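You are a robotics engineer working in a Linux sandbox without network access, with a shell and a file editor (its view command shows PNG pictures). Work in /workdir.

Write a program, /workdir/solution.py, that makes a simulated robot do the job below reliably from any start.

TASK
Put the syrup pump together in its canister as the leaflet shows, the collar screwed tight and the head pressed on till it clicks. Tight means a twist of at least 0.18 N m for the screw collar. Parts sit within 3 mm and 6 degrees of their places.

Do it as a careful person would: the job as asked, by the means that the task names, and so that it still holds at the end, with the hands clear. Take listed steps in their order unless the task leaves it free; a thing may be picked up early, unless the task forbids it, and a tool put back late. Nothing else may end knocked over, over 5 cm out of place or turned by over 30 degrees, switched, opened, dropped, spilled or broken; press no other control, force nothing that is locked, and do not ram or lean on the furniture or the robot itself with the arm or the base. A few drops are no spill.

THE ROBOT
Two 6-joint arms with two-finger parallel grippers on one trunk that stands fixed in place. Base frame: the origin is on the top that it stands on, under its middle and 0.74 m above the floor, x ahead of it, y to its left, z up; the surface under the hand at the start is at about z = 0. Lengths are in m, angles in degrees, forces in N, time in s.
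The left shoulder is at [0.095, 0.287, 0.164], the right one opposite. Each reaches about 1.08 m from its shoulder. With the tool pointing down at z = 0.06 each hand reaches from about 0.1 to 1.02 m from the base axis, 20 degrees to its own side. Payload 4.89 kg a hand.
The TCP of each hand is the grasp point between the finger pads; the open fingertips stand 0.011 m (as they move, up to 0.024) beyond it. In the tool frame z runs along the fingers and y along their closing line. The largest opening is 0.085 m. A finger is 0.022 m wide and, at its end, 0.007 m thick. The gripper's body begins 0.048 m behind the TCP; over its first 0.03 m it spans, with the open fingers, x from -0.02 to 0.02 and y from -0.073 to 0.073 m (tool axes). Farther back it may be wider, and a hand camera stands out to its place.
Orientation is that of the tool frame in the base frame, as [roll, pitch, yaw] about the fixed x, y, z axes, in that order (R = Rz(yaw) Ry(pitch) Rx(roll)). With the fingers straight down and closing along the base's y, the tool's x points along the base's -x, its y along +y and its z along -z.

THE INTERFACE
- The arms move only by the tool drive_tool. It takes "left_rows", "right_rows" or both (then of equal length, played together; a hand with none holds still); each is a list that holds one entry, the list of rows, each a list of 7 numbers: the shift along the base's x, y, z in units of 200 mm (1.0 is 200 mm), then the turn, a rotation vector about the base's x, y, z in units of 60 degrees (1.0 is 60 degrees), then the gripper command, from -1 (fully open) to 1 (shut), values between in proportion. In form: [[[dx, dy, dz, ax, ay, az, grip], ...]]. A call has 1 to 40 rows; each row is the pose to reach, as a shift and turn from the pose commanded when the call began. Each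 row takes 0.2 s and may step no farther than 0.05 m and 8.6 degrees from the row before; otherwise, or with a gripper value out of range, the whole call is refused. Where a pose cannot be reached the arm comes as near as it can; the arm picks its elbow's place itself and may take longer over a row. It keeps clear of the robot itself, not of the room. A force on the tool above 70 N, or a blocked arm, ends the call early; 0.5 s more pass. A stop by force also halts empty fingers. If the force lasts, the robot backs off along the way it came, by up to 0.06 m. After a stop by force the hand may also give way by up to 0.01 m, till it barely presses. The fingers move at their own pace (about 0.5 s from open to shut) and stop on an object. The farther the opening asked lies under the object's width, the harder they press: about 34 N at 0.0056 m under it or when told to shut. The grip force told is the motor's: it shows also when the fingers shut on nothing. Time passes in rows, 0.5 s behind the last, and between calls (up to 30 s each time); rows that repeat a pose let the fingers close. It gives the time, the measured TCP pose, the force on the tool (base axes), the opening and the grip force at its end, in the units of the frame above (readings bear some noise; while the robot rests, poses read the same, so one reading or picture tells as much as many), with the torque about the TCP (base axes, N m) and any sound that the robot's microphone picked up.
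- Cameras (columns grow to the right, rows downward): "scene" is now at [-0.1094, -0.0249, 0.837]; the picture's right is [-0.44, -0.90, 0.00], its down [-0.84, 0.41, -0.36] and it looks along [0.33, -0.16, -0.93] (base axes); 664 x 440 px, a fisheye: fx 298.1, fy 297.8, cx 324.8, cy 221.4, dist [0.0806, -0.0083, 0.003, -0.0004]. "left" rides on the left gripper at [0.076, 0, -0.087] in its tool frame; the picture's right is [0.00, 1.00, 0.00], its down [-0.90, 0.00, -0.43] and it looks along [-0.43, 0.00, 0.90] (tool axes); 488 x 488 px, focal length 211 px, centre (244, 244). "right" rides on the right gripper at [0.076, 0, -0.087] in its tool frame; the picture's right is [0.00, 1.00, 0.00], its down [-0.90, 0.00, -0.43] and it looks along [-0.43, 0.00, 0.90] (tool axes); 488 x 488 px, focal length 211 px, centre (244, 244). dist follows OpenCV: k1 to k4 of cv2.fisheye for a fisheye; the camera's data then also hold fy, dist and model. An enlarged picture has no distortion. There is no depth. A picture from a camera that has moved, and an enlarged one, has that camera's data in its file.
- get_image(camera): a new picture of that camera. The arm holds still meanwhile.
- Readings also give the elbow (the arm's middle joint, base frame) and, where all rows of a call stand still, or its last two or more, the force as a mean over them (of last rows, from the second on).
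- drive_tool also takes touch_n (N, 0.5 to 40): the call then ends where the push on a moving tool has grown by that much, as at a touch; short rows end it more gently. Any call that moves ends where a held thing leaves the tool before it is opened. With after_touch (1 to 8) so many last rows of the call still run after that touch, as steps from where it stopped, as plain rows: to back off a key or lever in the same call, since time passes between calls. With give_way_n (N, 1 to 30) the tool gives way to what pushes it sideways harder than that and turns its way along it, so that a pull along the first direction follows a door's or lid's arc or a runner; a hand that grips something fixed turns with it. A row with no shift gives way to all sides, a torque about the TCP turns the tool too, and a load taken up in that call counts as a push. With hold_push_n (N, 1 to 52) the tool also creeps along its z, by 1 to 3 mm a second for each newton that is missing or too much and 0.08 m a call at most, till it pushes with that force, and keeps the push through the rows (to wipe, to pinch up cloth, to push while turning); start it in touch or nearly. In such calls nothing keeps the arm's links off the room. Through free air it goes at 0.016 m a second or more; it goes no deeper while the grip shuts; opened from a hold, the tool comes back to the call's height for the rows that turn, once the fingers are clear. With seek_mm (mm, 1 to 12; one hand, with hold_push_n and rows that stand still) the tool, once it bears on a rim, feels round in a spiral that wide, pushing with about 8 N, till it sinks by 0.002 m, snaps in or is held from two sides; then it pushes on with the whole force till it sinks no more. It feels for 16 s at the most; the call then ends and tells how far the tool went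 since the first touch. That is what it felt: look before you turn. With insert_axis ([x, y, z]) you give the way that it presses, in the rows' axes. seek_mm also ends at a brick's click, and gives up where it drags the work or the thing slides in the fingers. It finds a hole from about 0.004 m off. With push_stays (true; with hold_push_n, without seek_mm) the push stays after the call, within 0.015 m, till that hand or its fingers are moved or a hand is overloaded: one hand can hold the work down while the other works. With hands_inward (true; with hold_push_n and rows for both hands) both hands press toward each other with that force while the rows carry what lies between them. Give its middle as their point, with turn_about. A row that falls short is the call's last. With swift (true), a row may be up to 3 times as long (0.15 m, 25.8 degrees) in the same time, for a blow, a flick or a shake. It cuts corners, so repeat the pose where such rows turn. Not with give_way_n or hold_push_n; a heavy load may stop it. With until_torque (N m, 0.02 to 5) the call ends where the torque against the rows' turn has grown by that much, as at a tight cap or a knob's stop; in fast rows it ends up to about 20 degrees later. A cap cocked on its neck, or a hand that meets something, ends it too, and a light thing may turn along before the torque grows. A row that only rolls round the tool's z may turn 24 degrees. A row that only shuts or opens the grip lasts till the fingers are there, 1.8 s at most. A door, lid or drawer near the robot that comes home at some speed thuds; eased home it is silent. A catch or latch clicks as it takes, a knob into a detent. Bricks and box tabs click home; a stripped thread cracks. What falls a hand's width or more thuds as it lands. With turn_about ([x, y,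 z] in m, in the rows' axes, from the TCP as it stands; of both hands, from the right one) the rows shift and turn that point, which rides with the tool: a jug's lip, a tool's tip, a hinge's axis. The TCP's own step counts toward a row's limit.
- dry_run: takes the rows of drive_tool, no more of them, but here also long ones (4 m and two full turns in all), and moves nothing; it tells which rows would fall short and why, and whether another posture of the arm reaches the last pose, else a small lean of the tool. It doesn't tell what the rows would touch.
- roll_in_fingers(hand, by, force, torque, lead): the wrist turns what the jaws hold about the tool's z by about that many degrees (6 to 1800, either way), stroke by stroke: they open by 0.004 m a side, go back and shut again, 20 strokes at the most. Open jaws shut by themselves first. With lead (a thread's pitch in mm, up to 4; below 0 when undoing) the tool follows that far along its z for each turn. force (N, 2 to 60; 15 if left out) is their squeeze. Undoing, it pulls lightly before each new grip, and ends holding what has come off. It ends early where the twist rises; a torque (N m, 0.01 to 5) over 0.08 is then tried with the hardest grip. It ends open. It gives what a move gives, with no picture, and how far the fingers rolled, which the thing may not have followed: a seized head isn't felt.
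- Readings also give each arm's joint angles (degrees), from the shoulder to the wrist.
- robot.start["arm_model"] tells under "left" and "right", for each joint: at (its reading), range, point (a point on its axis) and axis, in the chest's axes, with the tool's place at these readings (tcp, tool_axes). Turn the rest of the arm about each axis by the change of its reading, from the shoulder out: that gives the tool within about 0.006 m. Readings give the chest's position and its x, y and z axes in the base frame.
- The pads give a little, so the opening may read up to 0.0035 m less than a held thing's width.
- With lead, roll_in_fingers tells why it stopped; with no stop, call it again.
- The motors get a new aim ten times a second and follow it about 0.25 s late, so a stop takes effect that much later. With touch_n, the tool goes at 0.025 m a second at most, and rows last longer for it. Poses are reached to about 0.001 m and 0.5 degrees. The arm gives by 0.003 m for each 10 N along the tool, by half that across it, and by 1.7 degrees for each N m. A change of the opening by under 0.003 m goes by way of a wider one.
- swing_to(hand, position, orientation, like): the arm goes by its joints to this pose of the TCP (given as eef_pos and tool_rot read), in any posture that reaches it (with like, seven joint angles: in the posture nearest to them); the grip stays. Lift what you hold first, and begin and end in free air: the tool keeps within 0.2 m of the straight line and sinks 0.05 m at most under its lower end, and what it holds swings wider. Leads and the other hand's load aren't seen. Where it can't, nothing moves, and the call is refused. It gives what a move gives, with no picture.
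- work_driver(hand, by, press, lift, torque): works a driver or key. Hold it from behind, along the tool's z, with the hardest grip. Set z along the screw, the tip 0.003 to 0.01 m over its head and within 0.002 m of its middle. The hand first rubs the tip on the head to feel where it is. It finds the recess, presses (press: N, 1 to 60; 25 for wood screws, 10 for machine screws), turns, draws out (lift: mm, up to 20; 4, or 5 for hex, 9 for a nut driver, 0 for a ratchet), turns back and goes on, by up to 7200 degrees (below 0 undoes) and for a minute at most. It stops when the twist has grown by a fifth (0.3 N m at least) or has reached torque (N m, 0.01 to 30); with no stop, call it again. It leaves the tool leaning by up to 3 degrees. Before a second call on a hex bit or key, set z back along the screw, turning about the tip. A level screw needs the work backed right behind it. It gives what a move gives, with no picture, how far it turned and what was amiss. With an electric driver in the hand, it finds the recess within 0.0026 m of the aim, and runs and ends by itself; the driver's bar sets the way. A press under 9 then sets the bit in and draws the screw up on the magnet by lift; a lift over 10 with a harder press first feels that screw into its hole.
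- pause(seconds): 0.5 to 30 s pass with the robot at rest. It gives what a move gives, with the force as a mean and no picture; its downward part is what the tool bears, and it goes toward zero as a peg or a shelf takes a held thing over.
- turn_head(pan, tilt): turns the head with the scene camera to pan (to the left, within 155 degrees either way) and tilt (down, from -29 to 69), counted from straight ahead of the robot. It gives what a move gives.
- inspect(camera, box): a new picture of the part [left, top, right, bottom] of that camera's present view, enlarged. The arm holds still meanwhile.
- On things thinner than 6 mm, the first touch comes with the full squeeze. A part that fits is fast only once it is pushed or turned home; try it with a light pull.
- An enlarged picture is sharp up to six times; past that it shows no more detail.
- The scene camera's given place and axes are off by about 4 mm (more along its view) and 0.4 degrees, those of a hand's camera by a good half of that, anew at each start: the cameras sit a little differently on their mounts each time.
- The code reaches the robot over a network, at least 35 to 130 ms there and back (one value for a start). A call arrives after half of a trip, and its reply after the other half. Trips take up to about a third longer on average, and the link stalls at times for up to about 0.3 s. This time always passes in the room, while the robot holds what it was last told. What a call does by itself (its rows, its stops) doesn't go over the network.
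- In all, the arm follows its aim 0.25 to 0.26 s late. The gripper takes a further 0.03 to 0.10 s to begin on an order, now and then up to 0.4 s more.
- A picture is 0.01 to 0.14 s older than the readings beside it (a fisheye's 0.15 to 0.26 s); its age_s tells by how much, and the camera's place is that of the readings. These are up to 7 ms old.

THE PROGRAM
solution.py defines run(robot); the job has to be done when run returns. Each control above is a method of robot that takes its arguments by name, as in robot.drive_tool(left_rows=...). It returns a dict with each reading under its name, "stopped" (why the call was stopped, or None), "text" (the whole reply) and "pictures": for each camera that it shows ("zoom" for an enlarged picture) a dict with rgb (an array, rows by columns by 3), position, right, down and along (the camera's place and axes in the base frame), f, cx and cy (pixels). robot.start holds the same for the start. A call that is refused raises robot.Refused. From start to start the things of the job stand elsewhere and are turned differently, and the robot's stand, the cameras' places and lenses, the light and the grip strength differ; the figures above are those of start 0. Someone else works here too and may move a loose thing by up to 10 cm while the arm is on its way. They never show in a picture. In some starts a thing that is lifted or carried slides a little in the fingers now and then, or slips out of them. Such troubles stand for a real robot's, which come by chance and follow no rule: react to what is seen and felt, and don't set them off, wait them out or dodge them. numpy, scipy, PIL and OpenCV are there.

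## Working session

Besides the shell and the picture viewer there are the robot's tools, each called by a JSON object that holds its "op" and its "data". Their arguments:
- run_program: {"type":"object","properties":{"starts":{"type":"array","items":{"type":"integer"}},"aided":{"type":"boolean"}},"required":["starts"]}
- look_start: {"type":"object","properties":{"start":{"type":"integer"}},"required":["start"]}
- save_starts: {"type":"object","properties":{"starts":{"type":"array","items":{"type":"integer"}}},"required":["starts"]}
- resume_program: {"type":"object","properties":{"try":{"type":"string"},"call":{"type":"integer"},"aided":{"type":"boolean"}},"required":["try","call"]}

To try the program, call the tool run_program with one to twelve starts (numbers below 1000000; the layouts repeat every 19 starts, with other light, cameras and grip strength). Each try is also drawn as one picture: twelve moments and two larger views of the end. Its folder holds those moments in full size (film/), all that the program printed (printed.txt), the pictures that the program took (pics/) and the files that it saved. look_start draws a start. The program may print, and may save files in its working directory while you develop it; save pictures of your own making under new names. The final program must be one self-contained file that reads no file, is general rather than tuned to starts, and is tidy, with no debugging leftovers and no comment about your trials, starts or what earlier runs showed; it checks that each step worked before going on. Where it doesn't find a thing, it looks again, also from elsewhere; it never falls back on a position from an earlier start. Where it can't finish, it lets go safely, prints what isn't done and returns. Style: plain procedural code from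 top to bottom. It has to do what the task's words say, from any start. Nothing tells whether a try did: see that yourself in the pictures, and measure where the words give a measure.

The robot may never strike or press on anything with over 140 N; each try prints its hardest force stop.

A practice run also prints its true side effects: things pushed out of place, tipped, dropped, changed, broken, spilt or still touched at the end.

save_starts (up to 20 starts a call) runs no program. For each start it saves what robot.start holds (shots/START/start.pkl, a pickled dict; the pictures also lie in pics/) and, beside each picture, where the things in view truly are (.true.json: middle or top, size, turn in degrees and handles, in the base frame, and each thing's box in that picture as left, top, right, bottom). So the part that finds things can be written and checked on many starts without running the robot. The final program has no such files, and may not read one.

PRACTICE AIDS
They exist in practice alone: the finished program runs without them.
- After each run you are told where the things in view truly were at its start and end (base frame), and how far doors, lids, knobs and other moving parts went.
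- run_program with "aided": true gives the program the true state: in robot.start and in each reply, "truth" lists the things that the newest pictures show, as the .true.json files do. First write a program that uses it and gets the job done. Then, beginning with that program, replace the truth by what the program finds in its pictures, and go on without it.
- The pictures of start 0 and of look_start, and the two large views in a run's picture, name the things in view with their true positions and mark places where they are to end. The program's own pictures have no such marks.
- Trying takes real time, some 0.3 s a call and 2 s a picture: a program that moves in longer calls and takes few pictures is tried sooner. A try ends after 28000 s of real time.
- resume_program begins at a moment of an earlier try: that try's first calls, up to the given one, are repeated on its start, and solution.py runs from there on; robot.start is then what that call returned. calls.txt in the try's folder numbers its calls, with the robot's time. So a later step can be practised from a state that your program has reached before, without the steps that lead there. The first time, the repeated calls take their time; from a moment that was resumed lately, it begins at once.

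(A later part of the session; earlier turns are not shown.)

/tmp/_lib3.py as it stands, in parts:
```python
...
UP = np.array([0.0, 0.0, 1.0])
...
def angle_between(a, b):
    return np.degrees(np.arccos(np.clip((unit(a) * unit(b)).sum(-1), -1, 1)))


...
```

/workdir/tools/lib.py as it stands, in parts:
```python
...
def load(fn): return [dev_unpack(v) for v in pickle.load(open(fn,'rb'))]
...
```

```bash
cd /workdir; cat src/k_build.py src/dev_hooks.py src/dev_tools.py; cat tools/lib.py tools/rep.sh tools/mk.sh
```

```text
# ---------------------------------------------------------------- building

# How far above its seat a part rests before it is screwed or pressed home.
LOOSE = {"collar": 0.0135, "head": 0.007}
THREAD_PITCH, TIGHT, PRESS = 3, 0.3, 24


def press(cell, hand, depth, most):
    """Press down in short steps, to this depth or force at the most; tells whether a click came."""
    clicked = False
    for _ in range(int(depth / 0.0015)):
        reply = drive(cell, hand, shifted(tool_pose(cell, hand), -0.0015 * UP))
        clicked = clicked or "snap" in reply["text"] or "click" in reply["text"]
        if reply[hand + "_force"][2] > (PRESS / 2 if clicked else most):
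            break
    return clicked


def lower_in(cell, hand):
    """Aim the hovering part at the pump and lower it by feel; tells whether it went all the way."""
    check_canister(cell, *SIDE)
    target, top = pump_top(cell)
    views = [look(cell, camera, top - 0.01 * UP, 0.08) for camera in SIDE]
    place = fit(target, cell.places[target], views, all_but(cell, target), [0.004, 0.002, 0.001, 0.001], [0.002, 0.002, 0.001, 1, 1, 1])[0]
    entry = apply(place, height_of(target) * UP)
    measure_load(cell, hand)
    name, in_hand = cell.held[hand]
    rotation = (tool_pose(cell, hand) @ in_hand)[:3, :3]
    rotation = turn_onto(rotation[:, 2], UP) @ rotation
    if name == "head":
        rotation = cell.places["canister"][:3, :3]
    low, guided = release_height(cell, name, in_hand, opening_now(cell, hand)), top[2] - GUIDED[name]
    feet = [entry + 0.015 * UP, entry + 0.005 * UP, [*entry[:2], max(guided, low)], [*top[:2], max(guided - 0.004, low)], [*top[:2], low]]
    goals = pose(rotation, feet) @ np.linalg.inv(in_hand)
    glide(cell, hand, goals[0], 0.005)
    for k, goal in enumerate(goals[1:]):
        if glide(cell, hand, goal, 0.002, touch_n=4)["stopped"]:
            break
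        if k == 0:
            settle(cell, hand, goal)
    deep = max(low + 0.008, SEAT[name] + LOOSE.get(name, 0) + 0.003)
    if (tool_pose(cell, hand) @ in_hand)[2, 3] > deep:
        drive(cell, hand, [tool_pose(cell, hand)] * 2, hold_push_n=4, seek_mm=4, insert_axis=[0, 0, -1])
    return (tool_pose(cell, hand) @ in_hand)[2, 3] < deep


def press_on(cell, hand):
    """Set the held head square on the stem, its spout over the label, and press till it clicks."""
    measure_load(cell, hand)
    in_hand = cell.held[hand][1]
    foot = (tool_pose(cell, hand) @ in_hand)[:3, 3]
    glide(cell, hand, pose(cell.places["canister"][:3, :3], foot) @ np.linalg.inv(in_hand), 0.002)
    if press(cell, hand, 0.02, PRESS):
        cell.fastened.add("head")


def put_in(cell):
    """Carry the held part to the pump, lower it in and let it go; gives the hand that did so."""
    for _ in range(3):
        (hand, (name, in_hand)), = cell.held.items()
        way = plan_insertion(cell, hand, name, in_hand, opening_now(cell, hand))
        if way is None:
            hand_over(cell, hand)
            continue
        park(cell, OTHER[hand])
        travel(cell, hand, way[0])
        watch_load(cell, hand, pump_top(cell)[1] + np.outer([0, HOVER, HOVER + 0.4 * height_of(name)], UP), way)
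        if lower_in(cell, hand):
            if name == "head":
                press_on(cell, hand)
            let_go(cell, hand)
            cell.places[name] = shifted(seat_of(cell, name), LOOSE.get(name, 0) * UP)
            rise(cell, hand, cell.places[name][2, 3] + height_of(name))
            rise(cell, hand)
            return hand
        rise(cell, hand)
    put_down(cell, *cell.held)
    raise RuntimeError(f"the {name} did not go in")


def over_pump(cell, hand, height):
    """Bring a hand down the pump's axis from above, till its TCP is at this height."""
    choices = cell.places["canister"] @ pose(turn(UP, np.arange(0, 360, 10)) @ POINT_DOWN, height * UP)
    goal = choices[np.nan_to_num(np.abs(joints_for(hand, choices)[:, 5]), nan=360).argmin()]
    park(cell, OTHER[hand])
    travel(cell, hand, backed(goal, 0.29 - height))
    check_canister(cell, hand)
    goal[:2, 3] = cell.places["canister"][:2, 3]
    if glide(cell, hand, goal, 0.004, touch_n=5)["stopped"] and tool_pose(cell, hand)[2, 3] > goal[2, 3] + 0.003:
        raise RuntimeError("the fingers met something above the pump")
    settle(cell, hand, goal)


def tighten_collar(cell, hand):
    """Screw the collar down, gripping it as low as the plunger's stem lets the hand come."""
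    set_opening(cell, hand, grips_of("collar")[0].width + SPARE + 0.004)
    over_pump(cell, hand, SEAT["plunger"] + height_of("plunger") - 0.045)
    for _ in range(5):
        reply = call(cell, "roll_in_fingers", hand=hand, by=1800, force=8, torque=TIGHT, lead=THREAD_PITCH)
        if reply["stopped"]:
            break
    rise(cell, hand)
    if "torque asked for" not in (reply["stopped"] or ""):
        raise RuntimeError(f"the collar did not come tight: {reply['stopped']}")
    cell.fastened.add("collar")


def press_head(cell, hand):
    """Press the head home with the shut fingertips."""
    set_opening(cell, hand, 0)
    over_pump(cell, hand, cell.places["head"][2, 3] + height_of("head") + fingertip(0) + 0.005)
    if press(cell, hand, 0.035, 2 * PRESS):
        cell.fastened.add("head")
    rise(cell, hand, 0.25)


def off_seat(cell, name):
    """How far a part is from its seat: sideways, upward and in degrees."""
    place, seat = cell.places[name], seat_of(cell, name)
    shift = middle_of(name, place) - middle_of(name, seat)
    tilt = min(angle_between(one[:3, 2], UP) for one in same_places(name, place))
    return np.hypot(*shift[:2]), shift[2], np.linalg.norm(rotation_between(seat, place)) if name == "head" else tilt


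def is_on_pump(cell, name, above):
    if name not in cell.places:
        return False
    sideways, upward, degrees = off_seat(cell, name)
    return sideways < 0.004 and -0.003 < upward < above + 0.003 and degrees < 6


def build_in(cell, name):
    """One try at a step of the leaflet, going on from however things stand."""
    hand = "left" if cell.places["canister"][1, 3] > 0 else "right"
    if name == "head":
        find_label(cell)
    if name not in cell.fastened and not is_on_pump(cell, name, LOOSE.get(name, 0)):
        if not cell.held:
            pick_up(cell, name)
        hand = put_in(cell)
    if name == "collar" and name not in cell.fastened:
        tighten_collar(cell, hand)
    if name == "head" and name not in cell.fastened:
        press_head(cell, hand)
    place = look_at_pump(cell, hand, name)
    if place is None:
        cell.places.pop(name, None)
        raise RuntimeError(f"the {name} does not show in the pump")
    cell.places[name] = place
    if not is_on_pump(cell, name, 0):
        raise RuntimeError(f"the {name} does not sit in its place")
    cell.built.append(name)


def take_stock(cell):
    """After trouble: get the hands clear and find everything again."""
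    call(cell, "pause", seconds=1)
    for hand in SIDE:
        if hand not in cell.held and cell.asked[hand] == 0:
            set_opening(cell, hand, cell.held_width[hand] + SPARE)
        rise(cell, hand, 0.25)
    in_hands = [name for name, _ in cell.held.values()]
    survey(cell, [name for name in MATERIAL if name not in cell.built[1:] + in_hands], ["leaflet", "canister"])
    name = list(SEAT)[len(cell.built)]
    if name in cell.handled and not in_hands:
        place = look_at_pump(cell, "right", name)
        if place is not None:
            cell.places[name] = place


def persist(cell, step, *arguments):
    """Do a step; where it goes wrong, take stock and try again."""
    for attempt in range(6):
        try:
            if attempt:
                take_stock(cell)
            return step(cell, *arguments)
        except RuntimeError as trouble:
            print(f"Trouble: {trouble}.")
        if cell.bumps > 1:
            raise RuntimeError("something unseen is in the arms' way")
    raise RuntimeError("the step failed again and again")


def clear_hands(cell):
    for hand in SIDE:
        rise(cell, hand, 0.25)
    for hand in list(cell.held):
        put_down(cell, hand)
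    for hand in SIDE:
        park(cell, hand)


def run(robot):
    cell = SimpleNamespace(robot=robot, readings=dict(robot.start), places={}, bumps=0,
                           far=max(robot.start[hand + "_eef_pos"][0] for hand in SIDE) + 0.06,
                           built=["canister"], handled=set(), fastened=set(), missed_grips=[],
                           held={}, held_width=dict.fromkeys(SIDE, 0.0), asked=dict.fromkeys(SIDE, FULL_OPENING),
                           mount={}, mount_error=dict.fromkeys(SIDE, np.eye(4)))
    for hand in SIDE:
        cell.mount[hand] = np.linalg.inv(tool_pose(cell, hand)) @ camera_pose(robot.start["pictures"][hand])
    try:
        for hand in SIDE:
            draw_back(cell, hand)
        persist(cell, survey, ["leaflet", "canister"], ["leaflet", "canister"])
        for hand in ("right", "left"):
            persist(cell, calibrate, hand)
        cell.places = {name: cell.places[name] for name in ("leaflet", "canister")}
        persist(cell, survey, list(MATERIAL), ["leaflet", "canister"])
        for name in list(SEAT)[1:]:
            persist(cell, build_in, name)
        print("The pump is put together.")
    except RuntimeError as trouble:
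        print(f"Giving up, as {trouble}. Not done: {', '.join(list(SEAT)[len(cell.built):])}.")
    try:
        clear_hands(cell)
    except RuntimeError as trouble:
        print(f"The hands could not be parked: {trouble}.")

import sys as _sys, resource as _res, traceback as _tb
_L = open("log.txt", "w"); _S = {"cell": None, "n": 0, "truth": {}}
def _log(*a):
    c = _S["cell"]; print(f"{_S['n']:4d} {c.readings['time'] if c else 0:5.0f}", *a, file=_L, flush=True)
def _callers(k=2):
    f = _sys._getframe(k); out = []
    while f:
        if f.f_code.co_name[0] not in "_<" and f.f_code.co_name not in ("persist", "run", "picture_of", "call", "drive", "glide"): out.append(f.f_code.co_name)
        f = f.f_back
    return out
def _hook(name):
    def _deco(g):
        f = globals()[name]; globals()[name] = lambda *a, **k: g(f, *a, **k)
    return _deco
def _err(name, p):
    if p is None: return "None"
    t = _S["truth"].get(name); c = apply(p, [.029 * (name == "head"), 0, height_of(name) / 2])
    s = f"at {c * 1000} tilt {angle_between(p[:3, 2], UP):.1f}"
    if t: s += f" err {(c - t['centre']) * 1000} ttilt {t['tilt']}"
    if t and name in ("head", "canister"): s += f" dyaw {(np.degrees(np.arctan2(p[1, 0], p[0, 0])) - t['yaw'] + 270) % 360 - 180:.1f}"
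    return s
@_hook("call")
def _(f, cell, control, **k):
    _S["cell"] = cell; _S["n"] += 1; cell.readings.pop("truth", None)
    try: r = f(cell, control, **k)
    finally:
        R = cell.readings
        for t in R.get("truth", []): _S["truth"][t["name"].split()[-1] if "board" not in t["name"] else "tube board" if t["centre"][2] > .03 else "pin board"] = t
        extra = [l for l in R["text"].split("\n") if l and not l.startswith(("left_", "right_", "left joints", "right joints", "chest", "head pan", "time"))]
        if extra and control != "inspect": _log("  !", _callers()[:1], [e[:150] for e in extra])
    if control == "roll_in_fingers": _log("    rolled", R[k["hand"] + "_eef_pos"], R[k["hand"] + "_ft_torque"])
    if _callers()[0] == "press": h = [x for x in SIDE if x + "_rows" in k][0]; _log("    press", R[h + "_eef_pos"], R[h + "_force"])
    return r
def _keep(cell, v):
    v["tag"] = "/".join(_callers(3)[:3]); p = dev_pack(v)
    p.update(n=_S["n"], places=dict(cell.places), held=dict(cell.held), built=list(cell.built), tools={h: tool_pose(cell, h) for h in SIDE}, truth=dict(_S["truth"])); DEV["views"].append(p); return v
@_hook("look")
def _(f, cell, *a): return _keep(cell, f(cell, *a))
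@_hook("look_wide")
def _(f, cell, *a): return _keep(cell, f(cell, *a))
for _n in ("find_at", "find_between"):
    @_hook(_n)
    def _(f, cell, name, *a):
        r = f(cell, name, *a); _log("   ", f.__name__, _callers()[:1], name, f"{r[1]:.2f}", _err(name, r[0])); return r
@_hook("fit")
def _(f, name, *a):
    r = f(name, *a)
    if _callers()[0] != "home_in": _log("    fit", _callers()[:2], name, f"{r[1]:.2f}", _err(name, r[0]), f"moved {(r[0] - a[0])[:3, 3] * 1000}")
    return r
@_hook("home_in")
def _(f, name, *a):
    r = f(name, *a)
    if _callers()[0] == "look_at_pump": _log("    home_in", name, f"{r[1]:.2f}", _err(name, r[0]))
    return r
@_hook("fit_mount")
def _(f, *a):
    r = f(*a); _log("    mount", r[0][:3, 3] * 1000, _err("canister", r[1]), np.array(r[2]) * 100); return r
@_hook("set_opening")
def _(f, cell, hand, o):
    r = f(cell, hand, o)
    if o == 0: _log("    shut", r, cell.readings[hand + "_gripper_force"], cell.readings[hand + "_force"])
    return r
@_hook("plan_pick")
def _(f, *a):
    r = f(*a); _log("    plan", r[0], r[2].tilt, r[2].cost); return r
@_hook("lower_in")
def _(f, cell, hand):
    r = f(cell, hand); _log("    lowered", r, (tool_pose(cell, hand) @ cell.held[hand][1])[:3, 3] * 1000, cell.readings[hand + "_force"]); return r
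@_hook("ring_brightness")
def _(f, *a):
    r = f(*a); _log(f"    rings {a[2]} median {np.median(r):.0f} ridge {np.median((np.maximum.accumulate(r) / r).max(0)):.2f}"); return r
@_hook("find_label")
def _(f, cell):
    f(cell); _log("    label", _err("canister", cell.places["canister"]))
for _n in "survey calibrate build_in pick_up put_in tighten_collar press_head look_at_pump take_stock hand_over put_down clear_hands go_to_see in_barrel".split():
    @_hook(_n)
    def _(f, *a, **k):
        if f.__name__ != "go_to_see": _log(f.__name__, *[x for x in a if isinstance(x, str)])
        try: r = f(*a, **k)
        except RuntimeError as e:
            if not hasattr(e, "seen"): e.seen = 1; _log("  TROUBLE", e, [x.name for x in _tb.extract_tb(e.__traceback__) if x.name[0] not in "_<"])
            raise
        if r is False: _log("   ", f.__name__, "False", _callers()[:2])
        return r
@_hook("run")
def _(f, robot):
    t0 = _time.time()
    try: f(robot)
    finally:
        pickle.dump(DEV["views"], open("views.pkl", "wb")); _log("END real", round(_time.time() - t0), "cpu", round(_time.process_time()), "MB", _res.getrusage(0).ru_maxrss // 1000)


import pickle, time as _time
np.set_printoptions(precision=1, suppress=True, linewidth=170)
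DEV = {"views": [], "n": 0}
def dev_draw(view, items):
    im = np.clip(view["rgb"], 0, 255).astype(np.uint8).copy()
    for name, place in items:
        P, _ = outline(name, place, view["eye"][:3, 3], 3 * pixel_size(view, place[:3, 3]))
        P = P[shows(view, P, (MAST, NO_BOXES))]
        for u in project(view, P):
            im[int(u[1] + .5), int(u[0] + .5)] = (255, 0, 255) if name != "head" else (0, 255, 255)
    return im
def dev_sheet(ims, cols, fn, size=None):
    if size: ims = [cv2.resize(i, (size, size * i.shape[0] // i.shape[1]), interpolation=cv2.INTER_AREA) for i in ims]
    h = max(i.shape[0] for i in ims); w = max(i.shape[1] for i in ims)
    M = np.zeros((h * ((len(ims) + cols - 1) // cols), w * cols, 3), np.uint8)
    for i, im in enumerate(ims): M[i // cols * h:i // cols * h + im.shape[0], i % cols * w:i % cols * w + im.shape[1]] = im
    cv2.imwrite(fn, M[..., ::-1])
def dev_pack(view):
    v = {k: x for k, x in view.items() if k in ("camera", "given", "eye", "f", "centre", "robot", "tag", "pixels per mm")}
    v["png"] = cv2.imencode(".png", np.clip(view["rgb"], 0, 255).astype(np.uint8))[1]
    return v
def dev_unpack(v):
    v = dict(v); v["rgb"] = cv2.imdecode(v.pop("png"), 1)
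    v.setdefault("pixels per mm", v["f"] / 1000 / (v["eye"][2, 3] if v["tag"] == "wide" else .24)); return v
def dev_pose(p): return f"pos {p[:3, 3] * 1000} z {np.degrees(p[:3, 2])}"
def dev_along(axis, p):
    u, v = across(unit(axis)); return pose(np.stack([u, v, unit(axis)], 1), p)
LOG = []
import sys,json,os,time,glob,pickle
def build(extra=(), pat='[a-z]_*.py'):
    return ''.join(open(f).read() for f in sorted(glob.glob('/workdir/src/'+pat))+['/workdir/src/dev_tools.py']+list(extra))
_s=build(); open('/tmp/_lib%d.py'%(os.getpid()%4),'w').write(_s); exec(compile(_s,'/tmp/_lib%d.py'%(os.getpid()%4),'exec'))
def load(fn): return [dev_unpack(v) for v in pickle.load(open(fn,'rb'))]
def truth_of(n):
    T={}
    for c in('scene','left','right'):
        t=json.load(open(f'/workdir/shots/{n%19}/pics/000_{c}.true.json')); t=t if isinstance(t,list) else t['things']
        for e in t:
            k=e['name'].split()[-1]
            if k=='board': k='tube board' if e['centre'][2]>.03 else 'pin board'
            T[k]=e
    return T
def run_of(n): return f'/workdir/runs/{"013" if n<12 else "014"}_start{n}/views.pkl'
def load_layout(n):
    V=load(run_of(n))
    for v in V[:4]:
        im=v['rgb']; v['rgb']=joined([joined([im[y:y+488,x:x+488] for y in (0,488)],0) for x in (0,488,976)],1)
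    return V
def load_cal(n):
    V=load_layout(n); M=pickle.load(open('/workdir/tools/mounts.pkl','rb'))[n]
    for v in V: v['eye']=v['given']@M[v['camera']]
    return V
def truth_full(n):
    T=truth_of(n); n%=19
    if n==1: T['ring']=dict(centre=[.323,-.512,.015],yaw=0,tilt=0)
    if n==10: T['collar']=dict(centre=[.213,-.423,.025],yaw=0,tilt=0)
    if n==16: T['head']=dict(centre=[.2,-.527,.023],yaw=-85,tilt=0)
    if 'ball' not in T and 'tube board' in T: T['ball']=dict(centre=apply(pose(turn(UP,T['tube board']['yaw']+90),[*T['tube board']['centre'][:2],0]),[-.04,-.06,.027]).tolist(),yaw=0,tilt=0)
    return T
# rep.sh NNN : short report of a batch
for d in /workdir/runs/$1_*; do echo "== $d $(grep END $d/log.txt)"; grep -E "ome_in head" $d/log.txt | tail -1 | cut -c1-140; grep -E "leant|thud|False|crack" $d/log.txt | cut -c1-170 | head -4; grep -B${2:-1} "TROUBLE" $d/log.txt | cut -c1-170 | head -9; done
cd /workdir; cat src/[a-z]_*.py src/dev_tools.py src/dev_hooks.py "$@" > solution.py; python3 -m py_compile solution.py
```

```bash
cd /workdir; grep -n -A45 "build_in head" runs/024_start18/log.txt | head -90 | cut -c1-200; cat tools/show.py; cat tools/all.sh; nproc; free -m
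```

```text
164: 414   803 build_in head
165- 416   806     fit ['check_canister', 'find_label'] canister 0.69 at [246.1 -57.1  70.4] tilt 0.0 err [ 0.1 -0.1 -1.6] ttilt 0 dyaw -39.0 moved [ 0.1 -0.5 -0.1]
166- 419   816     fit ['check_canister', 'find_label'] canister 0.70 at [247.3 -56.9  70.5] tilt 0.0 err [ 1.3  0.1 -1.5] ttilt 0 dyaw -39.0 moved [ 1.3  0.2 -0. ]
167- 419   816     label at [247.3 -56.9  70.5] tilt 0.0 err [ 1.3  0.1 -1.5] ttilt 0 dyaw 1.0
168- 419   816 pick_up head
169- 419   816     plan right 0 0.0
170- 424   827     find_at ['locate'] head 0.71 at [ 338.9 -274.    22.4] tilt 1.0 err [-1.1  0.  -0.6] ttilt 0 dyaw 1.0
171- 424   827     find_between ['locate'] head 0.71 at [ 338.9 -274.    22.4] tilt 1.0 err [-1.1  0.  -0.6] ttilt 0 dyaw 1.0
172- 425   827     plan right 0 0.0
173- 428   836     find_at ['take_hold'] head 0.77 at [ 338.7 -274.2   22. ] tilt 1.1 err [-1.3 -0.2 -1. ] ttilt 0 dyaw 1.0
174- 439   849     shut 0.0355 34.5 [-1.1, 0.1, 3.1]
175- 441   854 put_in
176- 446   865     fit ['check_canister', 'lower_in'] canister 0.58 at [246.  -56.3  71.5] tilt 0.0 err [ 0.   0.7 -0.5] ttilt 0 dyaw 1.0 moved [-1.3  0.6  1. ]
177- 448   865     fit ['lower_in', 'put_in'] plunger 0.57 at [247.4 -56.3 171.3] tilt 0.2 err [ 0.4  0.7 -0.7] ttilt 0 moved [1.2 0.2 0.3]
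178- 450   865     fit ['measure_load', 'lower_in'] head 0.34 at [270.3 -36.8 253.9] tilt 0.1 err [ 0.3 -0.8 -1.1] ttilt 8 dyaw 0.2 moved [0.2 0.8 0.2]
179- 450   865     fit ['measure_load', 'lower_in'] head 0.45 at [270.2 -36.1 254.2] tilt 1.0 err [ 0.2 -0.1 -0.8] ttilt 8 dyaw 3.9 moved [-0.1  0.1  0.1]
180- 450   865     fit ['measure_load', 'lower_in'] head 0.34 at [269.9 -35.7 253.1] tilt 1.3 err [-0.1  0.3 -1.9] ttilt 8 dyaw 5.1 moved [-0.2  0.2  0.1]
181- 453   872   ! ['lower_in'] ["stopped in row 6 (right hand): the force on the tool changed by as much as was asked; the commanded pose now lies on the row's line, as far along as t"]
182- 454   880   ! ['lower_in'] ['the right tool went since the first touch: [0.0002, -0.0024, -0.0067]', 'stopped in row 2 (right hand): it sank and bears again, or is held from two sides; the comman
183- 454   880     lowered True [248.8 -58.4 202.4] [0.3, -0.5, 1.1]
184- 456   880     fit ['measure_load', 'press_on'] head 0.42 at [270.8 -39.8 217. ] tilt 0.2 err [ 0.8  0.2 -1. ] ttilt 8 dyaw 4.0 moved [-0.2  0.   0.1]
185- 456   880     fit ['measure_load', 'press_on'] head 0.45 at [269.7 -39.5 217.4] tilt 7.5 err [-0.3  0.5 -0.6] ttilt 8 dyaw 1.5 moved [-0.3  0.2  0.2]
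186- 456   880     fit ['measure_load', 'press_on'] head 0.32 at [270.6 -39.4 215.7] tilt 1.8 err [ 0.6  0.6 -2.3] ttilt 8 dyaw 5.2 moved [-0.2  0.2  0.1]
187- 458   883     press [0.2478, -0.0582, 0.2386] [-0.1, -0.8, 2.1]
188- 459   884     press [0.2481, -0.0581, 0.2385] [0.3, -0.9, 5.4]
189- 460   885     press [0.2487, -0.0581, 0.2379] [-0.4, -1.1, 8.5]
190- 461   886     press [0.2482, -0.0581, 0.2371] [-0.1, -1.3, 10.8]
191- 462   887     press [0.2482, -0.0581, 0.2366] [0.3, -0.9, 12.5]
192- 463   888     press [0.2482, -0.058, 0.2364] [-0.4, -1.5, 13.5]
193- 464   888     press [0.2487, -0.058, 0.235] [0.9, -1.5, 15.0]
194- 465   889   ! ['press'] ['heard: snap']
195- 465   889     press [0.2485, -0.0579, 0.2325] [0.7, -1.6, 13.5]
196- 468   894 look_at_pump right head
197- 476   912     fit ['check_canister', 'look_at_pump'] canister 0.68 at [246.3 -56.8  70.6] tilt 0.0 err [ 0.3  0.2 -1.4] ttilt 0 dyaw 1.0 moved [ 0.2 -0.4  0.1]
198- 476   912     home_in head 0.60 at [269.2 -39.9 211. ] tilt 5.8 err [-0.8  0.1 -1. ] ttilt 6 dyaw 0.5
199- 476   912     home_in head 0.60 at [268.9 -40.2 211.2] tilt 5.5 err [-1.1 -0.2 -0.8] ttilt 6 dyaw 0.5
200- 476   912   TROUBLE the head does not sit in its place ['build_in']
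201- 476   912 take_stock
202- 477   914 survey
203- 507   938     find_at ['survey'] leaflet 0.40 at [620.8 -14.4  -2.3] tilt 0.0 err [   7.8    3.6 -135.3] ttilt 0
204- 507   938     find_at ['survey'] canister 0.34 at [246.3 -57.   71.1] tilt 0.0 err [ 0.3  0.  -0.9] ttilt 0 dyaw 1.0
205- 507   938     find_at ['survey'] tube board 0.64 at [359.5 239.   39.5] tilt 0.0 err [-0.5  1.  -2.5] ttilt 0
206- 507   938     find_at ['survey'] pin board 0.52 at [ 323.2 -296.4   14.8] tilt 0.0 err [ 1.2  0.6 -2.2] ttilt 0
207- 507   938     find_at ['survey'] head 0.71 at [269.9 -40.3 213.1] tilt 4.5 err [-0.1 -0.3  1.1] ttilt 6 dyaw 0.3
208- 507   938 look_at_pump right head
209- 512   949     fit ['check_canister', 'look_at_pump'] canister 0.72 at [245.8 -56.8  70.7] tilt 0.0 err [-0.2  0.2 -1.3] ttilt 0 dyaw 1.0 moved [-0.5 -0.   0.2]
--
212: 512   949 build_in head
213- 515   960     fit ['check_canister', 'find_label'] canister 0.70 at [247.  -56.9  70.5] tilt 0.0 err [ 1.   0.1 -1.5] ttilt 0 dyaw 1.0 moved [ 1.2 -0.1 -0. ]
214- 515   960     label at [247.  -56.9  70.5] tilt 0.0 err [ 1.   0.1 -1.5] ttilt 0 dyaw 1.0
215- 515   960 look_at_pump right head
216- 521   974     fit ['check_canister', 'look_at_pump'] canister 0.73 at [246.2 -56.6  70.6] tilt 0.0 err [ 0.2  0.4 -1.4] ttilt 0 dyaw 1.0 moved [-0.8  0.3  0.1]
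217- 521   974     home_in head 0.68 at [269.3 -40.2 211.7] tilt 7.1 err [-0.7 -0.2 -0.3] ttilt 6 dyaw 0.4
218- 521   974     home_in head 0.66 at [269.4 -40.3 211.6] tilt 6.0 err [-0.6 -0.3 -0.4] ttilt 6 dyaw 0.5
219- 521   974   TROUBLE the head does not sit in its place ['build_in']
220- 521   974 take_stock
221- 522   976 survey
222- 552  1001     find_at ['survey'] leaflet 0.44 at [619.1 -15.5  -1.1] tilt 0.0 err [   6.1    2.5 -134.1] ttilt 0
223- 552  1001     find_at ['survey'] canister 0.36 at [246.  -57.4  71.6] tilt 0.0 err [-0.  -0.4 -0.4] ttilt 0 dyaw 1.0
224- 552  1001     find_at ['survey'] tube board 0.62 at [359.4 238.7  39.4] tilt 0.0 err [-0.6  0.7 -2.6] ttilt 0
225- 552  1001     find_at ['survey'] pin board 0.50 at [ 323.  -296.6   14.8] tilt 0.0 err [ 1.   0.4 -2.2] ttilt 0
226- 552  1001     find_at ['survey'] head 0.68 at [269.7 -40.3 212.1] tilt 3.6 err [-0.3 -0.3  0.1] ttilt 6 dyaw 0.3
227- 552  1001 look_at_pump right head
228- 557  1012     fit ['check_canister', 'look_at_pump'] canister 0.72 at [246.2 -56.7  70.7] tilt 0.0 err [ 0.2  0.3 -1.3] ttilt 0 dyaw 1.0 moved [ 0.  -0.1  0.2]
229- 557  1012     home_in head 0.70 at [269.5 -40.4 211.8] tilt 6.2 err [-0.5 -0.4 -0.2] ttilt 6 dyaw 0.4
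230- 557  1012     home_in head 0.70 at [269.5 -40.4 211.8] tilt 5.9 err [-0.5 -0.4 -0.2] ttilt 6 dyaw 0.5
231: 557  1012 build_in head
232- 560  1023     fit ['check_canister', 'find_label'] canister 0.70 at [247.2 -56.8  70.5] tilt 0.0 err [ 1.2  0.2 -1.5] ttilt 0 dyaw 1.0 moved [ 1.  -0.1  0. ]
233- 560  1023     label at [247.2 -56.8  70.5] tilt 0.0 err [ 1.2  0.2 -1.5] ttilt 0 dyaw 1.0
234- 560  1023 look_at_pump right head
235- 566  1036     fit ['check_canister', 'look_at_pump'] canister 0.72 at [246.  -56.7  70.7] tilt 0.0 err [ 0.   0.3 -1.3] ttilt 0 dyaw 1.0 moved [-1.2  0.1  0.2]
236- 566  1036     home_in head 0.69 at [269.3 -40.3 211.9] tilt 6.8 err [-0.7 -0.3 -0.1] ttilt 6 dyaw 0.4
237- 566  1036     home_in head 0.69 at [269.3 -40.3 211.9] tilt 6.6 err [-0.7 -0.3 -0.1] ttilt 6 dyaw 0.3
238- 566  1036   TROUBLE the head does not sit in its place ['build_in']
239- 566  1036 take_stock
240- 567  1039 survey
241- 597  1064     find_at ['survey'] leaflet 0.53 at [619.6 -15.4   0.7] tilt 0.0 err [   6.6    2.6 -132.3] ttilt 0
242- 597  1064     find_at ['survey'] canister 0.35 at [246.2 -57.1  71.4] tilt 0.0 err [ 0.2 -0.1 -0.6] ttilt 0 dyaw 1.0
243- 597  1064     find_at ['survey'] tube board 0.61 at [359.2 238.8  39.7] tilt 0.0 err [-0.8  0.8 -2.3] ttilt 0
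244- 597  1064     find_at ['survey'] pin board 0.52 at [ 323.1 -296.6   14.7] tilt 0.0 err [ 1.1  0.4 -2.3] ttilt 0
245- 597  1064     find_at ['survey'] head 0.72 at [269.8 -40.2 212.6] tilt 3.8 err [-0.2 -0.2  0.6] ttilt 6 dyaw 0.3
246- 597  1064 look_at_pump right head
247- 602  1075     fit ['check_canister', 'look_at_pump'] canister 0.72 at [246.  -56.6  70.7] tilt 0.0 err [ 0.   0.4 -1.3] ttilt 0 dyaw 1.0 moved [-0.   0.1  0.2]
248- 602  1075     home_in head 0.69 at [269.2 -40.4 211.8] tilt 6.2 err [-0.8 -0.4 -0.2] ttilt 6 dyaw 0.4
249- 602  1075     home_in head 0.69 at [269.2 -40.4 211.8] tilt 5.9 err [-0.8 -0.4 -0.2] ttilt 6 dyaw 0.5
250: 602  1075 build_in head
251- 605  1086     fit ['check_canister', 'find_label'] canister 0.69 at [247.4 -56.8  70.5] tilt 0.0 err [ 1.4  0.2 -1.5] ttilt 0 dyaw 1.0 moved [ 1.3 -0.1 -0. ]
252- 605  1086     label at [247.4 -56.8  70.5] tilt 0.0 err [ 1.4  0.2 -1.5] ttilt 0 dyaw 0.0
253- 605  1086 look_at_pump right head
254- 611  1099     fit ['check_canister', 'look_at_pump'] canister 0.72 at [246.1 -56.6  70.6] tilt 0.0 err [ 0.1  0.4 -1.4] ttilt 0 dyaw -0.0 moved [-1.2  0.2  0.1]
exec(open('/workdir/tools/lib.py').read())
# show.py rundir n0 n1 [size cols]
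ims=[]; a,b=int(sys.argv[2]),int(sys.argv[3])
for p in pickle.load(open(sys.argv[1]+'/views.pkl','rb')):
    if a<=p['n']<=b:
        v=dev_unpack(p); im=v['rgb'].astype(np.uint8).copy()
        cv2.putText(im,f"{p['n']} {p['camera']} {p['tag'][:22]}",(5,24),0,.7,(255,255,0),2); ims.append(im)
dev_sheet(ims,int(sys.argv[5]) if len(sys.argv)>5 else 3,'/tmp/show.png',int(sys.argv[4]) if len(sys.argv)>4 else 420)
export OMP_NUM_THREADS=1 OPENBLAS_NUM_THREADS=1; (python3 $1 0 1 2 3 4 5 6 7 8 9 > /tmp/o1 2>&1 &  python3 $1 10 11 12 13 14 15 16 17 18 > /tmp/o2 2>&1; wait); cat /tmp/o1 /tmp/o2
2
               total        used        free      shared  buff/cache   available
Mem:            3984         335        3676          13         194        3649
Swap:              0           0           0
```

```bash
cd /workdir; grep -n -A28 "build_in collar" runs/024_start10/log.txt | head -70 | cut -c1-220
```

```text
99: 254   426 build_in collar
100- 254   426 pick_up collar
101- 254   426     plan right -30 1.0
102- 260   443     find_at ['locate'] collar 0.53 at [ 212.2 -422.9   23.3] tilt 0.2 err [-0.8  0.1 -1.7] ttilt 0
103- 260   443     find_between ['locate'] collar 0.53 at [ 212.2 -422.9   23.3] tilt 0.1 err [-0.8  0.1 -1.7] ttilt 0
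104- 261   443     plan right -30 1.0
105- 265   455     find_at ['take_hold'] collar 0.49 at [ 211.5 -422.3   22.4] tilt 0.3 err [-1.5  0.7 -2.6] ttilt 0
106- 275   466   ! ['set_opening'] ['stops so far: 1, the hardest at 70 N', 'stopped in row 1 (right hand): the force on the tool passed its limit at 70 N (the readings are from after the stop); the commanded pose is now
107- 275   466     shut 0.0532 42.4 [0.6, 0.2, 1.1]
108- 276   468   ! ['pick_up'] ['stops so far: 1, the hardest at 70 N']
109- 277   471   ! ['rise'] ['stops so far: 1, the hardest at 70 N']
110- 277   471 put_in
111- 278   475   ! ['travel'] ['stops so far: 1, the hardest at 70 N']
112- 279   479   ! ['travel'] ['stops so far: 1, the hardest at 70 N']
113- 280   483   ! ['travel'] ['stops so far: 1, the hardest at 70 N']
114- 282   483     fit ['check_canister', 'lower_in'] canister 0.57 at [278.4 -46.9  70.1] tilt 0.0 err [-0.6  0.1 -1.9] ttilt 0 dyaw -12.0 moved [-0.6 -0.3 -0.4]
115- 284   483     fit ['lower_in', 'put_in'] plunger 0.55 at [276.9 -45.9 170.9] tilt 0.0 err [-1.1  0.1 -1.1] ttilt 0 moved [-1.5  1.  -0.1]
116- 286   483     fit ['measure_load', 'lower_in'] collar 0.63 at [277.1 -46.8 254.1] tilt 0.0 err [ 0.1 -0.8 -1.9] ttilt 0 moved [-1.3 -0.3 -0.3]
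117- 286   483     fit ['measure_load', 'lower_in'] collar 0.64 at [276.9 -46.6 254.1] tilt 0.3 err [-0.1 -0.6 -1.9] ttilt 0 moved [ 0.  -0.7 -0. ]
118- 286   483     fit ['measure_load', 'lower_in'] collar 0.64 at [276.9 -46.6 254.1] tilt 0.3 err [-0.1 -0.6 -1.9] ttilt 0 moved [-0.  -0.7 -0.1]
119- 287   486   ! ['lower_in'] ['stops so far: 1, the hardest at 70 N']
120- 288   488   ! ['lower_in'] ['stops so far: 1, the hardest at 70 N']
121- 289   489   ! ['settle'] ['stops so far: 1, the hardest at 70 N']
122- 290   490   ! ['settle'] ['stops so far: 1, the hardest at 70 N']
123- 291   496   ! ['lower_in'] ['stops so far: 1, the hardest at 70 N']
124- 292   497   ! ['lower_in'] ['stops so far: 1, the hardest at 70 N']
125- 293   501   ! ['lower_in'] ['stops so far: 1, the hardest at 70 N', "stopped in row 18 (right hand): the force on the tool changed by as much as was asked; the commanded pose now lies on the row's line, as far along
126- 293   501     lowered True [278.1 -47.8 135.4] [1.1, -4.0, 1.7]
127- 294   503   ! ['set_opening'] ['stops so far: 1, the hardest at 70 N']
```

```bash
cd /workdir; ls runs/024_start10; sed -n 262,280p runs/024_start10/calls.txt | cut -c1-420; python3 tools/show.py runs/024_start10 256 266 480 2
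```

```text
calls.txt
film
film.png
log.txt
pics
printed.txt
solution.py
views.pkl
262 447.6 s drive_tool
263 451.3 s drive_tool
264 454.7 s drive_tool
265 454.8 s inspect
266 455.8 s drive_tool
267 456.6 s drive_tool
268 460.4 s drive_tool
269 461.2 s drive_tool
270 462.0 s drive_tool
271 462.8 s drive_tool
272 463.6 s drive_tool
273 464.4 s drive_tool
274 465.2 s drive_tool
275 466.1 s drive_tool
276 467.9 s drive_tool
277 471.2 s drive_tool
278 475.1 s drive_tool
279 478.7 s drive_tool
280 483.3 s drive_tool
```

View /tmp/show.png

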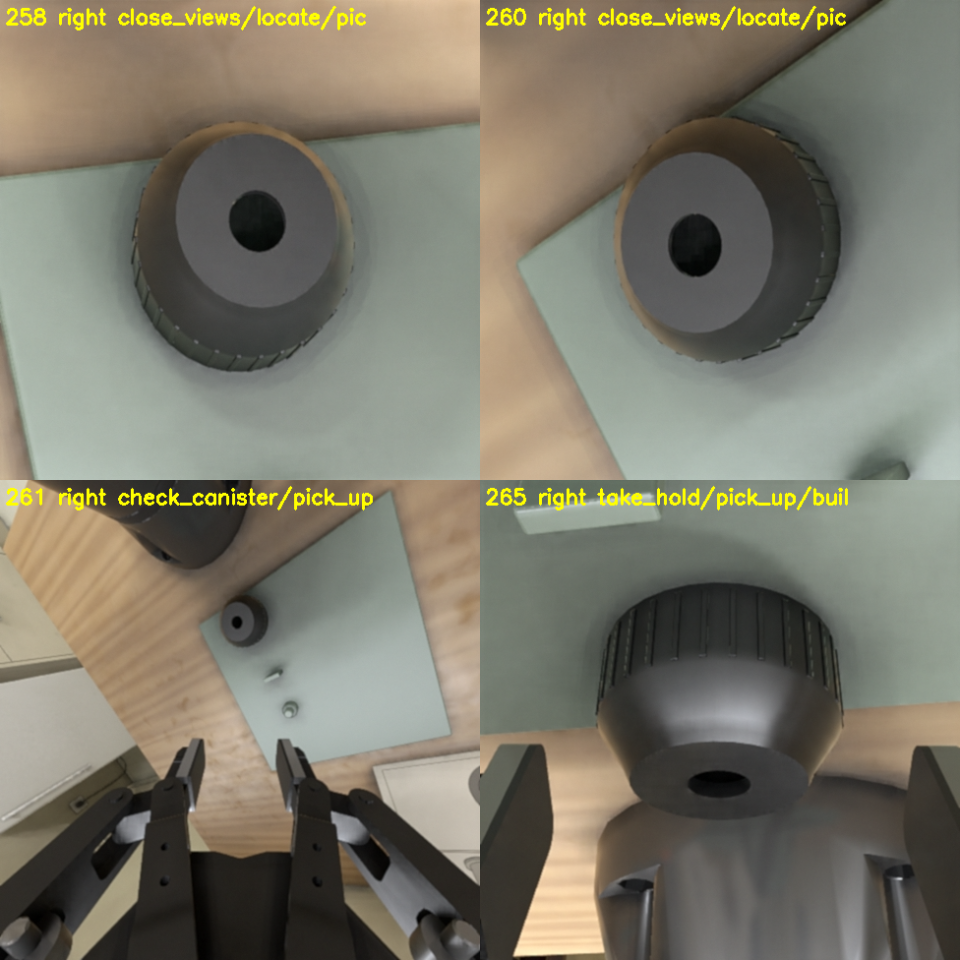

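```bash
cd /workdir; cat > /tmp/collect.py <<'E'
exec(open('/workdir/tools/lib.py').read())
D=[]
for fn in sorted(glob.glob('/workdir/runs/0[12][0-9]_*/views.pkl')):
    if int(fn.split('/')[3][:3])<19: continue
    try: V=pickle.load(open(fn,'rb'))
    except Exception as e: print(fn,e); continue
    M=[v for v in V if v['tag'].startswith('measure_load')]
    for a,b in zip(M[::2],M[1::2]):
        if a['held']: D.append((fn.split('/')[3],a,b))
pickle.dump(D,open('/workdir/tools/loads.pkl','wb'))
for r,a,b in D:
    (h,(n,ih)),=a['held'].items()
    t=b['truth'].get(n)
    p=a['tools'][h]@ih
    if t and (n=='head' or abs(t['tilt']-angle_between(p[:3,2],UP))>1.5): print(r,a['n'],h,n,a['tag'][13:22],'true tilt',t['tilt'],'guess %.1f'%angle_between(p[:3,2],UP),'dyaw %.1f'%((np.degrees(np.arctan2(p[1, 0], p[0, 0])) - t['yaw'] + 270) % 360 - 180), 'spout in tool',ih[:3,0])
print(len(D))
E
python3 /tmp/collect.py
```

```text
019_start0 399 right head lower_in/ true tilt 1 guess 0.2 dyaw -4.2 spout in tool [0.6 0.8 0. ]
019_start1 409 right head lower_in/ true tilt 2 guess 0.0 dyaw 0.7 spout in tool [ 0.9 -0.3 -0. ]
019_start15 391 right head lower_in/ true tilt 5 guess 0.3 dyaw 0.6 spout in tool [-0.9  0.2  0.5]
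020_start11 251 right plunger lower_in/ true tilt 3 guess 0.1 dyaw 89.1 spout in tool [-1.  0.  0.]
020_start11 394 right head lower_in/ true tilt 5 guess 0.1 dyaw 7.2 spout in tool [ 0.6 -0.8 -0.2]
020_start11 402 right head press_on/ true tilt 1 guess 0.1 dyaw -1.9 spout in tool [ 0.7 -0.7 -0.2]
020_start12 280 right collar lower_in/ true tilt 2 guess 0.3 dyaw 150.7 spout in tool [-0.7 -0.  -0.7]
020_start12 382 right head lower_in/ true tilt 1 guess 0.0 dyaw -1.0 spout in tool [-1.   0.2 -0. ]
020_start12 393 right head press_on/ true tilt 1 guess 0.4 dyaw -0.4 spout in tool [-1.   0.2 -0. ]
020_start3 438 right head lower_in/ true tilt 1 guess 0.2 dyaw -0.2 spout in tool [-0.8 -0.6  0. ]
020_start3 447 right head press_on/ true tilt 2 guess 0.4 dyaw -1.7 spout in tool [-0.7 -0.7  0. ]
021_start2 467 right head lower_in/ true tilt 2 guess 0.1 dyaw -0.2 spout in tool [ 1.   0.2 -0.3]
021_start2 478 right head press_on/ true tilt 0 guess 0.2 dyaw 0.2 spout in tool [ 0.9  0.2 -0.3]
021_start4 369 right head lower_in/ true tilt 3 guess 0.2 dyaw -0.9 spout in tool [ 0.9  0.3 -0. ]
021_start4 374 right head press_on/ true tilt 0 guess 0.2 dyaw -0.1 spout in tool [ 0.9  0.3 -0. ]
021_start6 425 right head lower_in/ true tilt 2 guess 0.2 dyaw -0.2 spout in tool [0.7 0.6 0.2]
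021_start6 430 right head press_on/ true tilt 1 guess 0.2 dyaw -0.1 spout in tool [0.8 0.6 0.2]
021_start7 391 right head lower_in/ true tilt 3 guess 0.2 dyaw 1.8 spout in tool [-0.6  0.8 -0.2]
021_start7 398 right head press_on/ true tilt 1 guess 0.1 dyaw -1.0 spout in tool [-0.7  0.7 -0.2]
021_start8 347 right ring lower_in/ true tilt 2 guess 0.2 dyaw -26.7 spout in tool [-0.3  0.9  0.1]
021_start8 404 right head lower_in/ true tilt 1 guess 0.2 dyaw -0.1 spout in tool [0.9 0.5 0. ]
021_start8 414 right head press_on/ true tilt 0 guess 0.2 dyaw -0.1 spout in tool [ 0.9  0.5 -0. ]
023_start5 452 right head hand_over true tilt 51 guess 50.4 dyaw -1.9 spout in tool [ 1.  0. -0.]
023_start5 477 left head lower_in/ true tilt 1 guess 0.3 dyaw -0.2 spout in tool [-0.9 -0.3 -0. ]
023_start5 482 left head press_on/ true tilt 1 guess 0.1 dyaw -0.9 spout in tool [-0.9 -0.3 -0. ]
024_start10 432 right head hand_over true tilt 121 guess 119.8 dyaw 146.9 spout in tool [0.8 0.5 0.2]
024_start10 457 left head lower_in/ true tilt 0 guess 0.2 dyaw -1.2 spout in tool [-0.6 -0.8 -0. ]
024_start10 464 left head press_on/ true tilt 1 guess 0.1 dyaw -1.3 spout in tool [-0.6 -0.8 -0. ]
024_start13 321 right ring lower_in/ true tilt 2 guess 0.1 dyaw -151.6 spout in tool [-0.6 -0.8  0. ]
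024_start13 374 right head lower_in/ true tilt 0 guess 0.3 dyaw -0.1 spout in tool [ 0.9 -0.3  0.2]
024_start13 385 right head press_on/ true tilt 0 guess 0.4 dyaw 0.1 spout in tool [ 0.9 -0.3  0.2]
024_start14 357 right head lower_in/ true tilt 2 guess 0.2 dyaw 7.2 spout in tool [ 0.6 -0.8 -0.2]
024_start14 365 right head press_on/ true tilt 5 guess 0.1 dyaw -2.0 spout in tool [ 0.7 -0.7 -0.2]
024_start16 363 right head lower_in/ true tilt 1 guess 0.2 dyaw -0.0 spout in tool [-0.7  0.6  0.2]
024_start16 372 right head press_on/ true tilt 2 guess 0.3 dyaw -0.3 spout in tool [-0.7  0.6  0.2]
024_start17 386 right head lower_in/ true tilt 2 guess 0.2 dyaw -4.0 spout in tool [-0.6 -0.8 -0. ]
024_start17 397 right head press_on/ true tilt 1 guess 0.2 dyaw -2.2 spout in tool [-0.7 -0.7 -0. ]
024_start18 396 right ring lower_in/ true tilt 2 guess 0.3 dyaw -6.2 spout in tool [ 0.6  0.8 -0.2]
024_start18 449 right head lower_in/ true tilt 8 guess 0.2 dyaw 0.2 spout in tool [-0.9  0.3 -0. ]
024_start18 455 right head press_on/ true tilt 8 guess 0.1 dyaw 4.0 spout in tool [-0.9  0.4 -0. ]
024_start9 405 right ring lower_in/ true tilt 2 guess 0.2 dyaw -144.1 spout in tool [ 0. -1.  0.]
024_start9 459 right head lower_in/ true tilt 2 guess 0.2 dyaw 0.1 spout in tool [ 0.9  0.3 -0. ]
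024_start9 466 right head press_on/ true tilt 2 guess 0.1 dyaw 0.0 spout in tool [ 0.9  0.3 -0. ]
138
```

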